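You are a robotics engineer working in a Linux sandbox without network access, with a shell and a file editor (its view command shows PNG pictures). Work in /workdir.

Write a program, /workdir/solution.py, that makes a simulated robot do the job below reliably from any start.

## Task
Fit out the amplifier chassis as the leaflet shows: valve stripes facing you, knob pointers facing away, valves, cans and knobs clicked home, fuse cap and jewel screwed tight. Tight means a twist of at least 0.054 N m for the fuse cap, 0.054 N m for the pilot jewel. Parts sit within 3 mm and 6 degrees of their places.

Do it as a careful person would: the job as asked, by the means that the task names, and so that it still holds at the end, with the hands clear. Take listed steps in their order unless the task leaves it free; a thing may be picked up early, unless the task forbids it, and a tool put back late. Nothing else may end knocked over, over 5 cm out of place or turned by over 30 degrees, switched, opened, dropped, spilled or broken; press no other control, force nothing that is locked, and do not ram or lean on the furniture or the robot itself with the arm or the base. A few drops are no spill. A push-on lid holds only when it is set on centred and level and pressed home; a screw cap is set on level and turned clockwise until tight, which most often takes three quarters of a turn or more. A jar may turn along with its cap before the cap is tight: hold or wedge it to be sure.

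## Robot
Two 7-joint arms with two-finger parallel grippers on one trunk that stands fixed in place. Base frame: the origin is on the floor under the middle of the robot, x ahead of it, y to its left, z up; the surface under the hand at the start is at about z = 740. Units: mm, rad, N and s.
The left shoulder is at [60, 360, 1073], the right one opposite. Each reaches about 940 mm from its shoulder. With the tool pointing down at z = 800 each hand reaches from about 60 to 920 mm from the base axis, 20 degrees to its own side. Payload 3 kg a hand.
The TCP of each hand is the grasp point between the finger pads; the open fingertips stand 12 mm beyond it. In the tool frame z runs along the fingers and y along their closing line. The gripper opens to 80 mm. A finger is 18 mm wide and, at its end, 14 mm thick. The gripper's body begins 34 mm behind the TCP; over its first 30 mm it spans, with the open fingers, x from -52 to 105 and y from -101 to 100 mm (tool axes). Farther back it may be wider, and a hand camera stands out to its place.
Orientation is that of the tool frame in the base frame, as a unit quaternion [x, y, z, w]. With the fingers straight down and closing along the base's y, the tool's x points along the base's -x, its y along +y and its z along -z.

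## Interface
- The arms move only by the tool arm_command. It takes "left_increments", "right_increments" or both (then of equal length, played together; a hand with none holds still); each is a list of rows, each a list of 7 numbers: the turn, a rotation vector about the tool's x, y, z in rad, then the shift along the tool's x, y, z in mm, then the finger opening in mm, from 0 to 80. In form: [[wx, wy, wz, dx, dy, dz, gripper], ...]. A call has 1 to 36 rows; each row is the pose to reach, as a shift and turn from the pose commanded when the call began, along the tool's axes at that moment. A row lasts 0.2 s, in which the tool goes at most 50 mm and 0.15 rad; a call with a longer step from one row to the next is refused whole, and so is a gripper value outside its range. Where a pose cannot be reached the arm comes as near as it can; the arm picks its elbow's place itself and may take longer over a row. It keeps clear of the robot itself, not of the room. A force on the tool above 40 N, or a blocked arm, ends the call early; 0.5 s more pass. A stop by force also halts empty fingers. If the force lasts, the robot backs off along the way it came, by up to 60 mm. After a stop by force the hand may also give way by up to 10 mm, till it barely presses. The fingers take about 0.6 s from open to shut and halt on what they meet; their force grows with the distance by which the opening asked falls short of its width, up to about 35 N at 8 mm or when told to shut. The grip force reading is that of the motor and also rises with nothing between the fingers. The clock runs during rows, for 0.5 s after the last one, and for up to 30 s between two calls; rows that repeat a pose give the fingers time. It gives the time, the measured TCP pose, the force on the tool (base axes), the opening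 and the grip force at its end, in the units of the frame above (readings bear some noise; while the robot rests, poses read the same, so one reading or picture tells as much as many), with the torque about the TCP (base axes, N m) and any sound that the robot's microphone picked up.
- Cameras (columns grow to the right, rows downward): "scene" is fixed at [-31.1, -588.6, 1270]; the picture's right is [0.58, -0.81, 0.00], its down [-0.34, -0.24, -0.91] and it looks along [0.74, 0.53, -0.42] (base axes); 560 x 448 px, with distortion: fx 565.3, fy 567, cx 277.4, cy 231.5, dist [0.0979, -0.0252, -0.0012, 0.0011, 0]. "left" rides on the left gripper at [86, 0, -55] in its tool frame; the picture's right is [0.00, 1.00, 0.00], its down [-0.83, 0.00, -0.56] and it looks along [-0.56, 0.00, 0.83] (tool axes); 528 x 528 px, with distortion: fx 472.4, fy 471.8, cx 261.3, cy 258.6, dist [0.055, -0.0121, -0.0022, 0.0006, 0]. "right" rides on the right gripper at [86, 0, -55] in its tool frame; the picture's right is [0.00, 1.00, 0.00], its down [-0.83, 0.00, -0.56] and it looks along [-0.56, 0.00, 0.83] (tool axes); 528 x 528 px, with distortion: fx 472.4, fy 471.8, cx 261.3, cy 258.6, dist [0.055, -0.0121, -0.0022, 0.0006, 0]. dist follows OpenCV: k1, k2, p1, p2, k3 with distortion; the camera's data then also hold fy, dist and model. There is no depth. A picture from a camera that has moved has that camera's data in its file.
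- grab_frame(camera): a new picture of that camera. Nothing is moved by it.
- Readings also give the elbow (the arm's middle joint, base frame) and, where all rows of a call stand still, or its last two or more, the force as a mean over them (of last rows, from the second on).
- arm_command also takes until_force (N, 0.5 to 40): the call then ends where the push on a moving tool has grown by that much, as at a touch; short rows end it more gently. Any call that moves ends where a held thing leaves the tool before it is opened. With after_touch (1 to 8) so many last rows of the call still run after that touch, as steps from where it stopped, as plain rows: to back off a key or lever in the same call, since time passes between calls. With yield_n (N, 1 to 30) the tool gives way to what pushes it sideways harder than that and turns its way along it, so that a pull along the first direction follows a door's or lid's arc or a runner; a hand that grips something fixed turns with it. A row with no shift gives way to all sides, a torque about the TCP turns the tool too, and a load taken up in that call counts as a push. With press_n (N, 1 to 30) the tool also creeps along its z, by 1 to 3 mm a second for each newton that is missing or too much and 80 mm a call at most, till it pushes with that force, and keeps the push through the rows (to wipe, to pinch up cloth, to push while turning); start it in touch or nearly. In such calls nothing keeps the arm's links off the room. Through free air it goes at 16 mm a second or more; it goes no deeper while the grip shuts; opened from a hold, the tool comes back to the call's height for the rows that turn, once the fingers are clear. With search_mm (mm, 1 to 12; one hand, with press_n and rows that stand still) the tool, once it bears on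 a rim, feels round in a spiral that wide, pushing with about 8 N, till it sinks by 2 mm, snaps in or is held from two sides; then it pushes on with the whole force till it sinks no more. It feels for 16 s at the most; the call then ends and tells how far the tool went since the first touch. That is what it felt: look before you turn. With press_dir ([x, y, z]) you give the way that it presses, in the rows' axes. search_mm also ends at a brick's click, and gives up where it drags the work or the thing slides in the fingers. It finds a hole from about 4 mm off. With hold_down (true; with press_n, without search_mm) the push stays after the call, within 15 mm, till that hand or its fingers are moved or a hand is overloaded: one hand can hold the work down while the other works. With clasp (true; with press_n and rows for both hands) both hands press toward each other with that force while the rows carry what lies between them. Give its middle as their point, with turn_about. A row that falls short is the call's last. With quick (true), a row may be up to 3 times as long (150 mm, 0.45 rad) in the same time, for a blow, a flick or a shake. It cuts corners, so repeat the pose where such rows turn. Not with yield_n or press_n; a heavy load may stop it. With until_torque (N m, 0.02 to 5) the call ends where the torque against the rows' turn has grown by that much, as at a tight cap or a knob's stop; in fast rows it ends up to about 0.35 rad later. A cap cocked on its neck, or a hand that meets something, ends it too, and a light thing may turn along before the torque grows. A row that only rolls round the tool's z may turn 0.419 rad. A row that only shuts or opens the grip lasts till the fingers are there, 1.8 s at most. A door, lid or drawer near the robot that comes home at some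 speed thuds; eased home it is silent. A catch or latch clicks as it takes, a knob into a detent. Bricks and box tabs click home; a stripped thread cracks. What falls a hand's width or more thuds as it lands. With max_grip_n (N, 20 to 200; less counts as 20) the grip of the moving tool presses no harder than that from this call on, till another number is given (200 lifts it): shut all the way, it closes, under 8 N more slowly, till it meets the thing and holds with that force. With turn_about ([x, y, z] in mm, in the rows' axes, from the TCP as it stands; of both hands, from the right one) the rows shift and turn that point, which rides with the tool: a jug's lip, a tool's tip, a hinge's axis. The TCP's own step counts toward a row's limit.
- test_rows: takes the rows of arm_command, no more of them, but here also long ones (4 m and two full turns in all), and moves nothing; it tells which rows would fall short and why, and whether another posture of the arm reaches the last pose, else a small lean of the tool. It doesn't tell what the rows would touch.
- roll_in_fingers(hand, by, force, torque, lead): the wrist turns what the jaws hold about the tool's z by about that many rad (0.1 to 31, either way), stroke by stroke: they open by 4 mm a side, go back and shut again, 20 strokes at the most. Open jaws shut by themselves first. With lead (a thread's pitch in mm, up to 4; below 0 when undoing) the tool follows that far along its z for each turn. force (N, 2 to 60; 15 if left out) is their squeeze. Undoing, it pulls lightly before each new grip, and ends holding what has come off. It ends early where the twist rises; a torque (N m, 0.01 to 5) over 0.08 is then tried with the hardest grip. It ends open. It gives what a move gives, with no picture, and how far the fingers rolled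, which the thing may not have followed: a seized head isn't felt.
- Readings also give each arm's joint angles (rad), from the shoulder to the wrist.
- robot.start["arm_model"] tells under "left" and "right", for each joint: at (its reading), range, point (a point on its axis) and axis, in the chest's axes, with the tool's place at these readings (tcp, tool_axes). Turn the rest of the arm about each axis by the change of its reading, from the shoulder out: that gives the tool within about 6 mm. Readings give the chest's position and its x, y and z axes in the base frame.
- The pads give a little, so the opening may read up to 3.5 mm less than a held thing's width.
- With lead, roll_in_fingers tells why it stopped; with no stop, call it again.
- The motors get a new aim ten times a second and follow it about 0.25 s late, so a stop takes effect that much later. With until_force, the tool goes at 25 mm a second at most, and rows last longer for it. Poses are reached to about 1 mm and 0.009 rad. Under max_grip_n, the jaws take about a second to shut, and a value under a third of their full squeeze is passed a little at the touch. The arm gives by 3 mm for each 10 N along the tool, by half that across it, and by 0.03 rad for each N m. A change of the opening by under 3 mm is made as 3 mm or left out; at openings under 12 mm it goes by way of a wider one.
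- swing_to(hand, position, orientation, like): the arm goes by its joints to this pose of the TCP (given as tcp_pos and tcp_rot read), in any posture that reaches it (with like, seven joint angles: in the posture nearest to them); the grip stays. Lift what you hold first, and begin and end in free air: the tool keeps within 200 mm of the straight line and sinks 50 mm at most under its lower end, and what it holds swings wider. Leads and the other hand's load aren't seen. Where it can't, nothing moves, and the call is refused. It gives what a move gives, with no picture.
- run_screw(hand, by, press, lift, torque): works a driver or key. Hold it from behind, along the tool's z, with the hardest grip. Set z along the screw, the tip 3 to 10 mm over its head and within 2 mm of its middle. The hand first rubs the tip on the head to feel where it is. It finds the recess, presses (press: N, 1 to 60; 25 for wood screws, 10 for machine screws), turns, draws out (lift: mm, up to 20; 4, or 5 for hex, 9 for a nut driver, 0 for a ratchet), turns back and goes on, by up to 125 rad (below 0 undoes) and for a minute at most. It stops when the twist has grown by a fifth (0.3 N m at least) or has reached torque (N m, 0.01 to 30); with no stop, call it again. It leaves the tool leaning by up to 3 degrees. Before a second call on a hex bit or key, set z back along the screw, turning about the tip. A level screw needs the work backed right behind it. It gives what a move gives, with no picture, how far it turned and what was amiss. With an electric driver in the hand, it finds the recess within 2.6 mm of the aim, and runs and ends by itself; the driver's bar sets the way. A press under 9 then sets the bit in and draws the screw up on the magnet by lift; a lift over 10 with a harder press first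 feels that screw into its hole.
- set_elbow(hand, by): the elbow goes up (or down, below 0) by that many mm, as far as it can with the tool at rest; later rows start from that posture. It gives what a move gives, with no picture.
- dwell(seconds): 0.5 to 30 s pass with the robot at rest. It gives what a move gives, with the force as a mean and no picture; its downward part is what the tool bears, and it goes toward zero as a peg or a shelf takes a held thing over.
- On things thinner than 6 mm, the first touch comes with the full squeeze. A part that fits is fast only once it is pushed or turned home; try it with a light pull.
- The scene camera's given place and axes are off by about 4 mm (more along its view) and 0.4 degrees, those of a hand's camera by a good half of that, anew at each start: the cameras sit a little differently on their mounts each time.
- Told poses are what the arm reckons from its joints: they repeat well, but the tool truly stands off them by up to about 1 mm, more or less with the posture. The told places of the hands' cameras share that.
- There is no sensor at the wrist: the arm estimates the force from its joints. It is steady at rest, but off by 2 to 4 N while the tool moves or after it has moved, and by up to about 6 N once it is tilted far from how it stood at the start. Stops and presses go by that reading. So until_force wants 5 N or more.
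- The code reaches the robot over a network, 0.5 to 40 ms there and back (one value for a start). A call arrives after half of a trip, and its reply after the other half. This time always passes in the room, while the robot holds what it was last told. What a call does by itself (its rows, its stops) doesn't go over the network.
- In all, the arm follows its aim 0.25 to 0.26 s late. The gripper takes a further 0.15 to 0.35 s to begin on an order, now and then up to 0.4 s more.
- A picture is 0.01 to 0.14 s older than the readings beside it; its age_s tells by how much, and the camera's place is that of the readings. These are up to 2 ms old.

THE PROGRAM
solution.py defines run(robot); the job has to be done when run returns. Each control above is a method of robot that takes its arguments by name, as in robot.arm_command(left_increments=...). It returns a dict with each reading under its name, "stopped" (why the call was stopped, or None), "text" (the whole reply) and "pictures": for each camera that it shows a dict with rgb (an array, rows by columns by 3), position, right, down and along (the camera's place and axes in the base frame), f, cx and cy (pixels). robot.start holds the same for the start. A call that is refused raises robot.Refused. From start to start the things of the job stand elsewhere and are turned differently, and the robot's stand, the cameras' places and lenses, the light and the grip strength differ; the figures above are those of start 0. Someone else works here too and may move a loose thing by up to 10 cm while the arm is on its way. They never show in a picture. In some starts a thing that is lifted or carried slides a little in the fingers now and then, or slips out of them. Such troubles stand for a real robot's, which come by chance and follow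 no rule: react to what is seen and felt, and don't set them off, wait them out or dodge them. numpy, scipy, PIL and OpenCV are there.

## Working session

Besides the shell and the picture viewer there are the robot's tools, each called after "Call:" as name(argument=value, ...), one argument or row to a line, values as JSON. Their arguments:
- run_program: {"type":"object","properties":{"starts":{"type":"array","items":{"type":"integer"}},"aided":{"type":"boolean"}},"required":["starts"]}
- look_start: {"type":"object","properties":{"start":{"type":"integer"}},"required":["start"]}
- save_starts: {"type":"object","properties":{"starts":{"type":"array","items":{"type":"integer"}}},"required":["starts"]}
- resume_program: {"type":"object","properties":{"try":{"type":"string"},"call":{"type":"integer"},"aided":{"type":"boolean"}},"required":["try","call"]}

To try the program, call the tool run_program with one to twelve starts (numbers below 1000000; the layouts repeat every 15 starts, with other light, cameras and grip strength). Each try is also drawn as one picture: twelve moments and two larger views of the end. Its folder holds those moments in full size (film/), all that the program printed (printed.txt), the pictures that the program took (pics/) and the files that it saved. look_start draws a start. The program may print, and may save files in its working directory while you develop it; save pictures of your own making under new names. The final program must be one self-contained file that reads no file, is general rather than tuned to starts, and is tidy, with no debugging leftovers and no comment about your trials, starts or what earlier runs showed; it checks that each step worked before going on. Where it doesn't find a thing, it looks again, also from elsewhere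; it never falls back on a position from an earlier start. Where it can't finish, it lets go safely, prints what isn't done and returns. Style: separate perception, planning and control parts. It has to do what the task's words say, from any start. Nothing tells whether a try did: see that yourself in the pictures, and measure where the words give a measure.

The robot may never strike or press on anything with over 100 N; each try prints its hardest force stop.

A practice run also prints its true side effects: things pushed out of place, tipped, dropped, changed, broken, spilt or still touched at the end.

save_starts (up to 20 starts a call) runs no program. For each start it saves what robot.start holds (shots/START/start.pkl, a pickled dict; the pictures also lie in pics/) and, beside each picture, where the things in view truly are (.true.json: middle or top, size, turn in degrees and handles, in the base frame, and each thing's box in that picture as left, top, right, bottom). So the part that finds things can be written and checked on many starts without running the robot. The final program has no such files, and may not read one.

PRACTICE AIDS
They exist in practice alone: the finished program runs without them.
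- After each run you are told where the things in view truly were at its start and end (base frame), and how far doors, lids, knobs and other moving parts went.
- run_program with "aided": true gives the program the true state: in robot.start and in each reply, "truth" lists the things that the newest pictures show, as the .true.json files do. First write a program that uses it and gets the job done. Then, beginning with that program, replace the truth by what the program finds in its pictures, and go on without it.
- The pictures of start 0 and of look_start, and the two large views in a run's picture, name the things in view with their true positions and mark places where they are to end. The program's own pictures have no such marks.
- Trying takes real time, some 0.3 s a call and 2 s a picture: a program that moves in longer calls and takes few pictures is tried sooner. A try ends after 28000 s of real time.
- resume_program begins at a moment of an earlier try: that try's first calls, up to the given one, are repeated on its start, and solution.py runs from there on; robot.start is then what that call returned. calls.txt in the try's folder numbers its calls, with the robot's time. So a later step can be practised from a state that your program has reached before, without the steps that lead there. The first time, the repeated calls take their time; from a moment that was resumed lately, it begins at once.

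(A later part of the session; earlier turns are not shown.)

View /workdir/tmp/m.png

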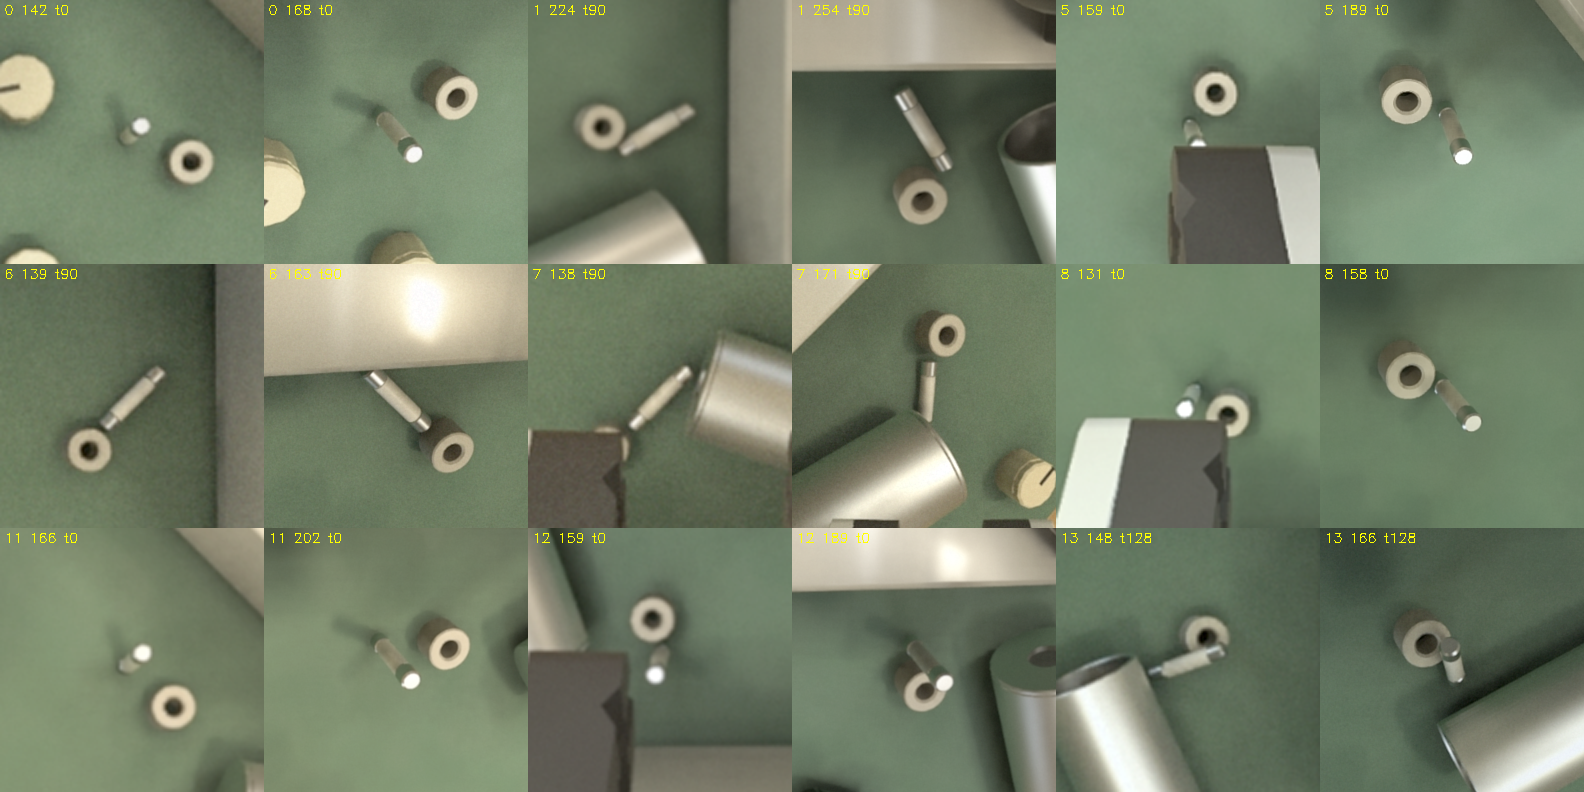

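```bash
cd /workdir; ls; ls dev dev/src; wc dev/src/*
```

```text
dev
pics
runs
shots
solution.py
start0
tmp
dev:
base0.py
build.py
calls.py
debug.py
ds.py
e1.py
e2.py
ed.py
exp1.py
exp2.py
exp3.py
exp4.py
exp5.py
hb.py
layouts.py
lg.sh
lib.py
mkset.py
mlog.sh
mock.py
mont.py
names.py
rec.py
rundet.sh
runmock.sh
rv.py
sl.sh
src
state.py
t_119.py
t_119b.py
t_aim.py
t_cal.py
t_cal2.py
t_cal3.py
t_cal4.py
t_cal5.py
t_clut.py
t_clut2.py
t_col.py
t_dbg.py
t_det.py
t_ev.py
t_geo.py
t_hand.py
t_hand2.py
t_hand3.py
t_hard.py
t_hb.py
t_hb2.py
t_hb3.py
t_hb4.py
t_ik.py
t_inhand.py
t_inhand_cmp.py
t_inhand_variants.py
t_jw.py
t_k.py
t_k2.py
t_k3.py
t_kg.py
t_kn.py
t_kn2.py
t_label.py
t_land.py
t_lift.py
t_mem.py
t_mk.py
t_model.py
t_model2.py
t_mos.py
t_near.py
t_plan.py
t_press.py
t_ref.py
t_roll.py
t_room.py
t_screw.py
t_seat.py
t_sect.py
t_show.py
t_slip.py
t_strip.py
t_strip2.py
t_strip3.py
t_stuck.py
t_touch.py
t_tp.py
t_trace.py
t_two.py
t_unwrap.py
t_why.py
vis.py
wire.py

dev/src:
00_head.py
10_geometry.py
20_model.py
30_view.py
32_fit.py
34_find.py
36_marks.py
38_scene.py
40_planning.py
42_grasps.py
44_moves.py
50_control.py
55_bench.py
60_skills.py
70_task.py
    18    118    709 dev/src/00_head.py
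   203    972   8314 dev/src/10_geometry.py
   165   1229   8942 dev/src/20_model.py
   169   1005   8193 dev/src/30_view.py
   227   1684  12766 dev/src/32_fit.py
   292   1947  15182 dev/src/34_find.py
   128    855   7131 dev/src/36_marks.py
    97    558   4611 dev/src/38_scene.py
   240   1671  13397 dev/src/40_planning.py
   202   1366  10612 dev/src/42_grasps.py
   133   1044   7858 dev/src/44_moves.py
   132    620   6146 dev/src/50_control.py
   151    849   7578 dev/src/55_bench.py
   257   1414  13435 dev/src/60_skills.py
   114    468   4690 dev/src/70_task.py
  2528  15800 129564 total
```

```bash
cd /workdir/dev; cp -r src ../tmp/src_015; cat src/00_head.py src/10_geometry.py src/20_model.py src/30_view.py
```

```text
"""Fits out the valve amplifier chassis in the order of its leaflet.

The hand cameras are calibrated on the chassis, the loose parts are found by
fitting their shapes to the pictures, and each part is brought into a grip from
above (by passing it from hand to hand, or by standing it up) before it is
pressed or screwed home.  Lengths are in mm, angles in degrees unless they are
joint angles, and a pose is a 4 x 4 matrix; most functions also take stacks.
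"""
import itertools
from dataclasses import dataclass, field
from functools import cache, cached_property

import cv2
import numpy as np
from scipy import ndimage
from scipy.optimize import least_squares
from scipy.spatial.transform import Rotation


# =============================================================================
# Geometry
# =============================================================================

X, Y, Z = np.eye(3)


def length(vectors):
    return np.linalg.norm(vectors, axis=-1)


def unit(vectors):
    vectors = np.asarray(vectors, float)
    return vectors / np.maximum(length(vectors), 1e-9)[..., None]


def wrap(degrees):
    return (degrees + 180) % 360 - 180


def angle_between(a, b):
    return np.degrees(np.arccos(np.clip(np.sum(unit(a) * unit(b), -1), -1, 1)))


def grid(*values):
    """Every combination of the values, as one flat array for each argument."""
    return [g.ravel().astype(float) for g in np.meshgrid(*values, indexing="ij")]


def rotation(vectors):
    """Rotation matrices of rotation vectors (rad)."""
    vectors = np.array(vectors, float)
    return Rotation.from_rotvec(vectors.reshape(-1, 3)).as_matrix().reshape(vectors.shape + (3,))


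def rotation_vector(poses):
    """Rotation vectors (rad) of poses or rotation matrices."""
    matrices = np.array(poses[..., :3, :3])
    return Rotation.from_matrix(matrices.reshape(-1, 3, 3)).as_rotvec().reshape(matrices.shape[:-1])


def frame(axes, origin):
    axes, origin = np.asarray(axes, float), np.asarray(origin, float)
    pose = np.zeros(np.broadcast_shapes(axes.shape[:-2], origin.shape[:-1]) + (4, 4))
    pose[..., :3, :3], pose[..., :3, 3], pose[..., 3, 3] = axes, origin, 1
    return pose


def frame_along(z_axis, x_hint, origin):
    """The pose with this z axis whose x axis is nearest to the hint."""
    z_axis, x_hint = np.broadcast_arrays(unit(z_axis), x_hint)
    y_axis = unit(np.cross(z_axis, x_hint + np.array([1e-6, 2e-6, 0])))
    return frame(np.stack([np.cross(y_axis, z_axis), y_axis, z_axis], -1), origin)


def shift(x=0.0, y=0.0, z=0.0):
    return frame(np.eye(3), np.stack(np.broadcast_arrays(x, y, z), -1))


def turn(axis, degrees):
    return frame(rotation(np.radians(degrees)[..., None] * axis), np.zeros(3))


def nudge(six):
    """The pose of a shift (first three numbers) and a turn (last three, degrees)."""
    six = np.asarray(six, float)
    return frame(rotation(np.radians(six[..., 3:])), six[..., :3])


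def inverse(pose):
    axes = np.swapaxes(pose[..., :3, :3], -1, -2)
    return frame(axes, -(axes @ pose[..., :3, 3:])[..., 0])


def apply(pose, points):
    """Points (n x 3, or a single one) carried by a pose or by each of a stack."""
    points = np.asarray(points)
    if points.ndim == 1:
        return pose[..., :3, :3] @ points + pose[..., :3, 3]
    return points @ np.swapaxes(pose[..., :3, :3], -1, -2) + pose[..., None, :3, 3]


def origin(pose):
    return pose[..., :3, 3]


def axis(pose):
    return pose[..., :3, 2]


def heading(pose):
    return np.degrees(np.arctan2(pose[..., 1, 0], pose[..., 0, 0]))


def gap(a, b):
    """How far two poses lie apart: distance and angle."""
    step = inverse(a) @ b
    return length(origin(step)), np.degrees(length(rotation_vector(step)))


def blend(a, b, fractions):
    """Poses on the straight way from a to b."""
    step, fractions = inverse(a) @ b, np.asarray(fractions)[..., None]
    return a @ frame(rotation(fractions * rotation_vector(step)), fractions * origin(step))


class Solid:
    """A box, or a cylinder along its z axis, given by the pose of its middle and its half sizes."""

    def __init__(self, pose, half, cylinder=False):
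        self.pose, self.half, self.cylinder = pose, np.array(half, float), cylinder
        self.back = inverse(pose)
        self.bounds = origin(pose) + np.outer([-1, 1], abs(pose[:3, :3]) @ self.half)

    @classmethod
    def box(cls, low, high):
        low, high = np.array(low, float), np.array(high, float)
        return cls(shift(*(low + high) / 2), abs(high - low) / 2)

    @classmethod
    def rod(cls, radius, bottom, top, x=0.0, y=0.0):
        return cls(shift(x, y, (bottom + top) / 2), (radius, radius, (top - bottom) / 2), True)

    def at(self, pose):
        return Solid(pose @ self.pose, self.half, self.cylinder)

    def distance(self, points):
        """Signed distance of points from the surface."""
        local = abs(points @ self.back[:3, :3].T + self.back[:3, 3])
        if self.cylinder:
            over = [np.hypot(local[..., 0], local[..., 1]) - self.half[0], local[..., 2] - self.half[2]]
        else:
            over = [local[..., i] - self.half[i] for i in range(3)]
        return np.sqrt(sum(np.maximum(o, 0) ** 2 for o in over)) + np.minimum(np.maximum.reduce(over), 0)

    def blocks(self, eye, points):
        """Which points the solid hides from an eye."""
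        start = apply(self.back, eye)
        way = points @ self.back[:3, :3].T + self.back[:3, 3] - start + 1e-9
        enter, leave = np.zeros(way.shape[:-1]), np.ones(way.shape[:-1])
        for i in (2,) if self.cylinder else (0, 1, 2):
            a, b = (-self.half[i] - start[i]) / way[..., i], (self.half[i] - start[i]) / way[..., i]
            enter, leave = np.maximum(enter, np.minimum(a, b)), np.minimum(leave, np.maximum(a, b))
        if self.cylinder:
            square = np.sum(way[..., :2] ** 2, -1)
            middle = -(way[..., :2] @ start[:2]) / square
            root = np.sqrt(np.maximum(middle ** 2 - (start[:2] @ start[:2] - self.half[0] ** 2) / square, 0))
            enter, leave = np.maximum(enter, middle - root), np.minimum(leave, middle + root)
        return enter < leave

    def surface(self, spacing):
        """Points spread over the surface."""
        ticks = [np.linspace(-h, h, int(np.ceil(2 * h / spacing)) + 1) for h in self.half]
        if self.cylinder:
            count = max(int(2 * np.pi * self.half[0] / spacing), 8)
            angles, heights = grid(np.arange(count) * 2 * np.pi / count, ticks[2])
            points = np.c_[self.half[0] * np.cos(angles), self.half[0] * np.sin(angles), heights]
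            points = np.r_[points, [Z * self.half[2], -Z * self.half[2]]]
        else:
            points = np.stack(grid(*ticks), -1)
            points = points[np.any(abs(points) > self.half - 1e-6, axis=1)]
        return apply(self.pose, points)


def bunched(points, size=24):
    """Points sorted into bunches of neighbours (bunches x size x 3)."""
    if len(points) <= size:
        return np.resize(points, (1, size, 3))
    points = points[np.argsort(points[:, np.ptp(points, axis=0).argmax()])]
    half = size * ((len(points) + size - 1) // size // 2)
    return np.r_[bunched(points[:half]), bunched(points[half:])]


def nearby(solids, middles, halves):
    """Each solid that may reach into some of a stack of boxes, and the indices of those boxes."""
    bounds = np.reshape([solid.bounds for solid in solids], (-1, 2, 3, 1))
    near = np.all((bounds[:, 0] < (middles + halves).T) & (bounds[:, 1] > (middles - halves).T), 1)
    return [(solids[i], np.flatnonzero(near[i])) for i in np.flatnonzero(near.any(1))]


def cloud_clearance(clouds, solids, reach):
    """For each of some small clouds of points, its least distance (up to reach) from the solids."""
    least, low, high = np.full(len(clouds), float(reach)), clouds.min(1), clouds.max(1)
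    for solid, near in nearby(solids, (low + high) / 2, (high - low) / 2 + reach):
        least[near] = np.minimum(least[near], solid.distance(clouds[near]).min(1))
    return least


def clearance(poses, bunches, solids, reach=40.0):
    """For each pose, the least distance (up to reach) of the bunched points that it carries from the solids."""
    if len(poses) > 600:
        return np.concatenate([clearance(some, bunches, solids, reach) for some in np.array_split(poses, len(poses) // 300)])
    middles, points = bunches.mean(1), bunches.reshape(-1, 3).T.copy()
    radii, low, high = length(bunches - middles[:, None]).max(1), points.min(1), points.max(1)
    least = np.full(len(poses), float(reach))
    for solid, near in nearby(solids, apply(poses, (low + high) / 2), abs(poses[:, :3, :3]) @ (high - low) / 2 + reach):
        rough = solid.distance(apply(poses[near], middles))
        pose, bunch = np.nonzero(rough - radii < np.minimum(least[near], (rough + radii).min(1))[:, None])
        if len(pose):
            np.minimum.at(least, near[pose], solid.distance(apply(poses[near[pose]], bunches[bunch])).min(1))
    return least


# =============================================================================
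# The hand, the chassis and the parts
# =============================================================================

PAD_MIDDLE = 3.0        # along the tool's z, from the TCP
WIDE_OPEN = 80.0
FLIP = turn(X, 180)
CAMERA = frame_along((-0.562, 0, 0.827), Y, (86, 0, -55))
HAND_BODY = [
    Solid.box((-20, -102, -105), (20, 102, -34)),
    Solid.box((-52, -16, -76), (-30, 16, -40)),
    Solid(shift(93, 0, -63) @ turn(Y, -34), (13, 13, 13)),
    Solid(shift(53, 0, -79) @ turn(Y, -23), (32, 5, 5)),
    Solid.box((-24, -96, -150), (24, 96, -105)),
    Solid.rod(45, -260, -112),
]
HAND_POINTS = np.concatenate([bunched(s.surface(12 if i < 4 else 30)) for i, s in enumerate(HAND_BODY)])


def fingers(opening):
    """The solids of both fingers, in the tool frame."""
    half = opening / 2
    steps = ((9, 0, 15, -7, 12), (10, 8, 21, -17, -7), (11, 6, 27, -34, -17))
    return [Solid.box((-x, side * (half + inner), top), (x, side * (half + outer), tip))
            for side in (-1, 1) for x, inner, outer, top, tip in steps]


# The chassis frame has its origin in the middle of the deck; x points away from the user, y to the left.
MAT_LEVEL, TABLE_LEVEL = -53.0, -65.0
TABLE_HEIGHT = 740.0
SOCKET_TOP, DECK_PRINT = 14.0, -1.2
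POWER_SOCKETS = [(62, 84), (62, 28), (62, -28), (62, -84)]
PREAMP_SOCKETS = [(-10, 140), (-10, 60)]
RECTIFIER_SOCKET = (-10, -56)
SOCKETS = POWER_SOCKETS + PREAMP_SOCKETS + [RECTIFIER_SOCKET]
SHAFTS = [(-72, 155), (-72, 97), (-72, 39), (-72, -19)]
FUSE_HOLDER, LAMP = (-10, -150), (-72, -150)
RINGS = [(114, 255), (42, 255), (-30, 255), (-102, 255), (42, 327), (-30, 327), (-102, 327)]
FUSE_STAND = (31, -245)
TABLE_EDGE = -203.0
TABLE = Solid.box((TABLE_EDGE, -1500, -110), (600, 1500, TABLE_LEVEL))
MAT = Solid.box((-172, -380, TABLE_LEVEL), (358, 380, MAT_LEVEL))
CHASSIS = [Solid.box((-102, -195, MAT_LEVEL), (98, 195, DECK_PRINT))] + [
    Solid.box((x0, side * y0, 0), (x1, side * y1, top))
    for side in (-1, 1) for x0, x1, y0, y1, top in ((46, 77, 123, 187, 65), (32, 92, 130, 180, 58))]
LEAFLET = Solid(shift(156, 0, MAT_LEVEL) @ turn(Y, 27) @ shift(40, 0, 150), (40, 209, 152))
STANDS = [Solid.rod(17.5, MAT_LEVEL, -37, *ring) for ring in RINGS] + [Solid.rod(8, MAT_LEVEL, -41, *FUSE_STAND)]
FITTINGS = ([Solid.rod(17, 0, SOCKET_TOP, *socket) for socket in SOCKETS]
            + [Solid.rod(3, 0, 14, *shaft) for shaft in SHAFTS]
            + [Solid.rod(10, 0, 18, *FUSE_HOLDER), Solid.rod(10, 0, 16, *LAMP)])
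FIXTURES = [TABLE, MAT, LEAFLET, *CHASSIS, *STANDS, *FITTINGS]
SUPPORTS = [TABLE, MAT, CHASSIS[0]]


def ground_level(points):
    """The height of the table, the mat or the deck under some points."""
    levels = [np.where(np.all(abs(points - origin(s.pose))[..., :2] < s.half[:2], -1), origin(s.pose)[2] + s.half[2], TABLE_LEVEL)
              for s in SUPPORTS]
    return np.max(levels, 0)


@dataclass(eq=False)
class Kind:
    """The shape of a part: turned round its z axis, with its bottom at the origin and its mark on +x."""
    name: str
    length: float
    width: float
    body: list          # solids that it takes up
    opaque: list        # solids that hide its own edges
    sides: list         # (radius, height, radius, height, weight) of the lines of its outline
    rims: list          # (radius, height, weight, style) of its circular edges
    paint: list         # (radius, lowest, highest, colour, radius of the outline, weight) of its coloured bands
    crown: float        # the height at which it is held from above
    waists: tuple       # the heights at which it may be held from the side
    family: str = "small"

    def __post_init__(self):
        self.points = bunched(np.concatenate([solid.surface(6) for solid in self.body]))
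        self.middle = Z * self.length / 2
        self.profile = np.array([(s.half[0], origin(s.pose)[2] + height) for s in self.body
                                 for height in np.linspace(-s.half[2], s.half[2], int(s.half[2] / 2.5) + 2)])

    def lowest_line(self, poses):
        """Points along the underside of the part."""
        down = unit(axis(poses) * axis(poses)[..., 2:] - Z)
        return (origin(poses)[..., None, :] + self.profile[:, 1:] * axis(poses)[..., None, :]
                + self.profile[:, :1] * down[..., None, :])


STEP, BRIGHT_LINE, DARK_LINE = 0, 1, -1
BASE_RADIUS, BASE_BOTTOM, BASE_TOP = 15.82, 14.9, 33.6


def valve(name, size, glass, colour):
    shoulder, mica = size - 11.1, glass - 1.8
    return Kind(
        name, size, 2 * max(glass, BASE_RADIUS),
        body=[Solid.rod(10, 0, BASE_BOTTOM), Solid.rod(BASE_RADIUS, BASE_BOTTOM, BASE_TOP),
              Solid.rod(glass, BASE_TOP, size - 6), Solid.rod(glass - 5, size - 6, size)],
        opaque=[Solid.rod(BASE_RADIUS - 0.4, BASE_BOTTOM + 0.3, BASE_TOP - 0.3), Solid.rod(7, 45, size - 17),
                Solid.rod(mica - 1, 45.5, 46.5), Solid.rod(mica - 1, size - 18, size - 17), Solid.rod(8, 3, BASE_BOTTOM),
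                Solid.rod(glass - 2, shoulder + 0.5, size - 5), Solid.rod(glass - 0.4, shoulder + 0.2, shoulder + 1)],
        sides=[(BASE_RADIUS, BASE_BOTTOM, BASE_RADIUS, BASE_TOP, 2.0), (glass, 40, glass, shoulder, 0.4),
               (glass - 0.2, shoulder, glass - 3.4, size - 4.5, 0.4), (glass - 3.4, size - 4.5, 6, size - 1, 0.4)],
        rims=[(BASE_RADIUS, BASE_BOTTOM, 1.5, STEP), (BASE_RADIUS, BASE_TOP, 0.8, STEP), (glass, shoulder, 0.8, STEP),
              (mica, 46.5, 0.8, BRIGHT_LINE), (mica, size - 17.3, 0.8, BRIGHT_LINE)],
        paint=[(BASE_RADIUS, BASE_BOTTOM, BASE_TOP, colour, BASE_RADIUS, 2.0), (glass - 3, 46, size - 3, "grey", glass, 1.0),
               (6, 2, 11, "grey", 10, 0.0)],
        crown=size - (19 if size > 80 else 15), waists=(24, 18, 31, *np.arange(38.0, size - 10, 7)), family="valve")


def drum(name, size, radius, colour, crown, waists, chamfer=0.0, rims=(), family="small"):
    top = size - chamfer
    return Kind(name, size, 2 * radius, body=[Solid.rod(radius, 0, size)],
                opaque=[Solid.rod(radius - 0.3, 0.2, top - 0.2), Solid.rod(radius - chamfer - 0.3, 0.2, size - 0.2)],
                sides=[(radius, 0, radius, top, 1.0)],
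                rims=[(radius, 0, 1.0, STEP), (radius - 0.7 * chamfer, size, 1.0, STEP), *rims],
                paint=[(radius, 0, size, colour, radius, 1.0)], crown=crown, waists=waists, family=family)


POWER = valve("power valve", 106.0, 16.4, "dark")
RECTIFIER = valve("rectifier valve", 90.0, 16.4, "orange")
PREAMP = valve("preamp valve", 78.0, 14.35, "red")
CAN = drum("screening can", 84.6, 20.55, "grey", 68.0, (14, 7, 24, 34, 42.5, 51, 61, 71, 78), 0.3,
           [(20.55, 82.3, 0.8, DARK_LINE), (18.45, 0, 1.0, STEP), (6.8, 84.6, 1.5, STEP)], family="can")
KNOB = drum("pointer knob", 18.0, 11.15, "bright", 13.0, (9, 12, 6), 1.0, [(11.15, 14.0, 0.6, DARK_LINE)])
CAP = drum("fuse cap", 25.0, 10.15, "dark", 23.0, (12.5, 17), 0.8, [(10.15, 21.0, 0.6, DARK_LINE)])
FUSE = drum("mains fuse", 32.0, 3.0, "grey", 30.0, (16, 26), 0.0, [(3.0, 6.0, 2.0, STEP), (3.0, 26.0, 2.0, STEP)], family="fuse")
JEWEL = Kind("pilot jewel", 20.0, 19.7, body=[Solid.rod(9.9, 0, 12), Solid.rod(8, 12, 20)],
             opaque=[Solid.rod(9.5, 0.2, 11.6), Solid.rod(7, 11, 16), Solid.rod(3.6, 16, 19.8)],
             sides=[(9.85, 0, 9.85, 12, 1.0), (8.9, 12, 7.5, 16.3, 1.0), (7.5, 16.3, 3.8, 20, 1.0)],
             rims=[(9.85, 0, 0.7, STEP), (8.9, 12, 1.0, STEP), (3.8, 20, 0.5, STEP)],
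             paint=[(8, 12, 19, "red", 8.5, 1.0), (9.8, 0, 12, "grey", 9.8, 0.3)], crown=12.0, waists=(7, 10))
KINDS = [POWER, RECTIFIER, PREAMP, CAN, FUSE, JEWEL, CAP, KNOB]


MARKED = (POWER, RECTIFIER, PREAMP, KNOB)


CLICKED, DROPPED, SCREWED = "clicked", "dropped", "screwed"


@dataclass(eq=False)
class Seat:
    """Where a part is to end, and how it gets home."""
    kind: Kind
    pose: np.ndarray
    fastening: str
    entry: float        # how far above its end the part first meets the chassis
    catch: float        # how far above its end it comes to rest, at most, once it has found its way in
    play: float         # how far off centre it still finds its way in

    def __str__(self):
        return f"{self.kind.name} at ({origin(self.pose)[0]:.0f}, {origin(self.pose)[1]:.0f})"


FACING_USER = turn(Z, 180)
THREAD_PITCH, THREAD_TURN = 1.5, 720
VALVES = [(POWER, POWER_SOCKETS), (RECTIFIER, [RECTIFIER_SOCKET]), (PREAMP, PREAMP_SOCKETS)]
SEATS = ([Seat(kind, shift(x, y) @ FACING_USER, CLICKED, 14, 12.3, 1.3) for kind, sockets in VALVES for x, y in sockets]
         + [Seat(CAN, shift(x, y), CLICKED, 78, 12, 1.3) for x, y in PREAMP_SOCKETS]
         + [Seat(FUSE, shift(*FUSE_HOLDER, -1), DROPPED, 19, 10, 0.7), Seat(JEWEL, shift(*LAMP, 3), SCREWED, 13, 6, 1.2),
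            Seat(CAP, shift(*FUSE_HOLDER, 10.5), SCREWED, 21, 6, 1.2)]
         + [Seat(KNOB, shift(x, y, 1), CLICKED, 13, 10, 1.2) for x, y in SHAFTS])

# =============================================================================
# Perception: pictures and the chassis
# =============================================================================

def lookup(image, pixels):
    """Bilinear samples of an image at pixels (any shape by 2)."""
    flat = np.nan_to_num(pixels.reshape(-1, 2)).astype(np.float32)
    padded = np.pad(flat, ((0, -len(flat) % 512 + 512), (0, 0))).reshape(-1, 512, 2)
    values = cv2.remap(image, padded, None, cv2.INTER_LINEAR, borderMode=cv2.BORDER_REPLICATE)
    return values.reshape((-1,) + image.shape[2:])[:len(flat)].reshape(pixels.shape[:-1] + image.shape[2:])


def blur(image, sigma):
    return cv2.GaussianBlur(image, (0, 0), sigma)


class View:
    """A picture, the pose of the hand that took it, and the solids that may hide things in it."""

    def __init__(self, picture, tool, mount, hands=(), fixed=(), mat_tone=None):
        self.rgb = picture["rgb"].astype(np.float32)
        self.grey = np.log(self.rgb.mean(2) + 8)
        self.focal = np.array([picture["f"], picture["fy"]], float)
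        self.centre = np.array([picture["cx"], picture["cy"]], float)
        self.lens = np.array(picture["dist"], float)
        self.tool, self.mount, self.hands, self.fixed = tool, mount, list(hands), list(fixed)
        self.smoothed, self.mat_tone = {}, mat_tone

    def smooth(self, sigma):
        sigma = round(sigma * 2) / 2
        if sigma not in self.smoothed:
            self.smoothed[sigma] = blur(self.rgb, sigma)
        return self.smoothed[sigma]

    @property
    def pose(self):
        return self.tool @ self.mount

    @property
    def eye(self):
        return origin(self.pose)

    def project(self, points, pose=None):
        pose = self.pose if pose is None else pose
        local = (points - origin(pose)) @ pose[:3, :3]
        x, y = np.clip(np.moveaxis(local[..., :2] / np.maximum(local[..., 2:], 1e-3), -1, 0), -1, 1)
        k1, k2, p1, p2, k3 = self.lens
        r2 = x * x + y * y
        radial = 1 + r2 * (k1 + r2 * (k2 + r2 * k3))
        bent = [x * radial + 2 * p1 * x * y + p2 * (r2 + 2 * x * x), y * radial + p1 * (r2 + 2 * y * y) + 2 * p2 * x * y]
        return np.stack(bent, -1) * self.focal + self.centre

    def shows(self, points, others=()):
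        """Which points lie inside the picture and behind none of the solids."""
        pixels = self.project(points)
        shown = np.all((pixels > 3) & (pixels < np.array(self.grey.shape[::-1]) - 4), -1)
        for solid in [*self.hands, *self.fixed, *others]:
            shown &= ~solid.blocks(self.eye, points)
        return shown

    def covered_by(self, solids, grow=0):
        """A mask of the pixels on which the solids lie."""
        mask = np.zeros(self.grey.shape, np.uint8)
        for solid in solids:
            points = solid.surface(max(solid.half.max() / 10, 4))
            points = points[(points - self.eye) @ axis(self.pose) > 15]
            if len(points) > 2:
                cv2.fillConvexPoly(mask, cv2.convexHull(np.round(self.project(points)).astype(np.int32)), 1)
        return cv2.dilate(mask, np.ones((2 * grow + 1,) * 2)) > 0

    @cached_property
    def tones(self):
        """For each pixel: log brightness, red against green, and green against blue."""
        red, green, blue = np.moveaxis(np.log(self.smooth(1.0) + 4), 2, 0)
        return np.stack([(red + green + blue) / 3, red - green, green - blue], 2)

    def plan_view(self, image, pose, half, step):
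        """The image as it lies on a square of a pose's xy plane: rows along x, columns along y."""
        ticks = np.arange(-half, half + step / 2, step)
        points = apply(pose, np.stack(grid(ticks, ticks, [0]), -1)).reshape(len(ticks), len(ticks), 3)
        return lookup(image, self.project(points)), ticks, points


def circle(radius, degrees):
    angles = np.radians(degrees)
    return radius * np.stack([np.cos(angles), np.sin(angles), 0 * angles], -1)


@dataclass
class Landmark:
    """A ring of dots on the chassis: the pin holes of a socket or the dial round a shaft."""
    centre: np.ndarray
    dots: np.ndarray
    dot_radius: float
    sign: int

    def response(self, patch, step):
        """How well the ring fits round each pixel of a plan view of the grey image."""
        size = self.dot_radius / step
        spots = self.sign * (blur(patch, 0.6 * size) - blur(patch, 1.4 * size))
        each = np.sort([ndimage.shift(spots, -dot[:2] / step, order=1) for dot in self.dots], 0)
        return each.mean(0), each[1]


PIN_HOLES = circle(8.75, np.arange(22.5, 360, 45))
DIAL_DOTS = circle(15.0, np.arange(-135, 136, 33.75))
LANDMARKS = ([Landmark(np.array([x, y, SOCKET_TOP]), PIN_HOLES, 1.6, -1) for x, y in SOCKETS]
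             + [Landmark(np.array([x, y, DECK_PRINT]), DIAL_DOTS, 1.0, 1) for x, y in SHAFTS])


def find_chassis(view, around):
    """The rough pose of the chassis from the pattern of its sockets, or None."""
    step, socket = 1.0, LANDMARKS[0]
    plane = shift(around[0], around[1], TABLE_HEIGHT - TABLE_LEVEL + SOCKET_TOP)
    patch, ticks, points = view.plan_view(view.grey, plane, 300, step)
    holes = blur(patch, 7 / step) - blur(patch, 2.5 / step)
    pins = blur(patch, 1.4 * socket.dot_radius / step) - blur(patch, 0.6 * socket.dot_radius / step)
    ring = np.mean([ndimage.shift(pins, dot[:2] / step, order=1) for dot in circle(8.75, np.arange(0, 360, 15))], 0)
    likely = np.clip(np.minimum(holes / 0.25, ring / 0.025), 0, 1) * view.shows(points)
    likely = blur(cv2.dilate(likely.astype(np.float32), np.ones((5, 5))), 1.0)
    best_score, best = 0, None
    for yaw in np.arange(-24, 24.1, 1.0):
        spots = apply(turn(Z, yaw), np.c_[SOCKETS, np.zeros(len(SOCKETS))])
        score = sum(np.roll(likely, -np.round(spot[:2] / step).astype(int), (0, 1)) for spot in spots)
        if score.max() > best_score:
            row, column = np.unravel_index(score.argmax(), score.shape)
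            best_score, best = score.max(), plane @ shift(ticks[row], ticks[column], -SOCKET_TOP) @ turn(Z, yaw)
    return best if best_score > 4.2 else None


def sight_landmarks(view, chassis, search, others=()):
    """Landmarks seen within some mm of where they are expected: chassis points and their pixels."""
    step, found = 0.33, []
    for mark in LANDMARKS:
        place = chassis @ shift(*mark.centre)
        if view.shows(apply(place, mark.dots * 1.15), others).sum() < len(mark.dots):
            continue
        patch, ticks, _ = view.plan_view(view.grey, place, length(mark.dots[0]) + search + 4, step)
        mean, weakest = mark.response(patch, step)
        inside = np.maximum.outer(abs(ticks), abs(ticks)) <= search
        peak = np.array(np.unravel_index(np.argmax(np.where(inside, mean + weakest, -np.inf)), mean.shape))
        peak += np.array(np.unravel_index(mean[peak[0] - 1:peak[0] + 2, peak[1] - 1:peak[1] + 2].argmax(), (3, 3))) - 1
        if weakest[tuple(peak)] < max(0.02, 0.35 * mean[tuple(peak)]):
            continue
        lines = (mean[peak[0] - 1:peak[0] + 2, peak[1]], mean[peak[0], peak[1] - 1:peak[1] + 2])
        fine = [np.clip((a - c) / (2 * min(a - 2 * b + c, -1e-9)), -1, 1) for a, b, c in lines]
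        found.append(np.r_[mark.centre, view.project(apply(place, np.r_[ticks[peak] + np.array(fine) * step, 0]))])
    found = np.reshape(found, (-1, 5))
    return found[:, :3], found[:, 3:]


def calibrate(views, chassis):
    """The camera's true place on the hand, and the chassis as this arm reckons it."""
    sightings = [(view, *sight_landmarks(view, chassis, 7)) for view in views]
    sightings = [s for s in sightings if len(s[1]) >= 4]
    if len(sightings) < 3:
        return None

    def unpack(x):
        return CAMERA @ nudge(x[:6]), chassis @ nudge([*x[6:9], 0, 0, x[9]])

    def misfit(x):
        mount, placed = unpack(x)
        errors = [view.project(apply(placed, points), view.tool @ mount) - pixels for view, points, pixels in sightings]
        return np.r_[np.concatenate(errors).ravel(), x[:3] / 2.5, x[3:6] / 0.25]

    fit = least_squares(misfit, np.zeros(10), loss="soft_l1")
    return unpack(fit.x) if np.median(abs(fit.fun)) < 1.0 else None
```

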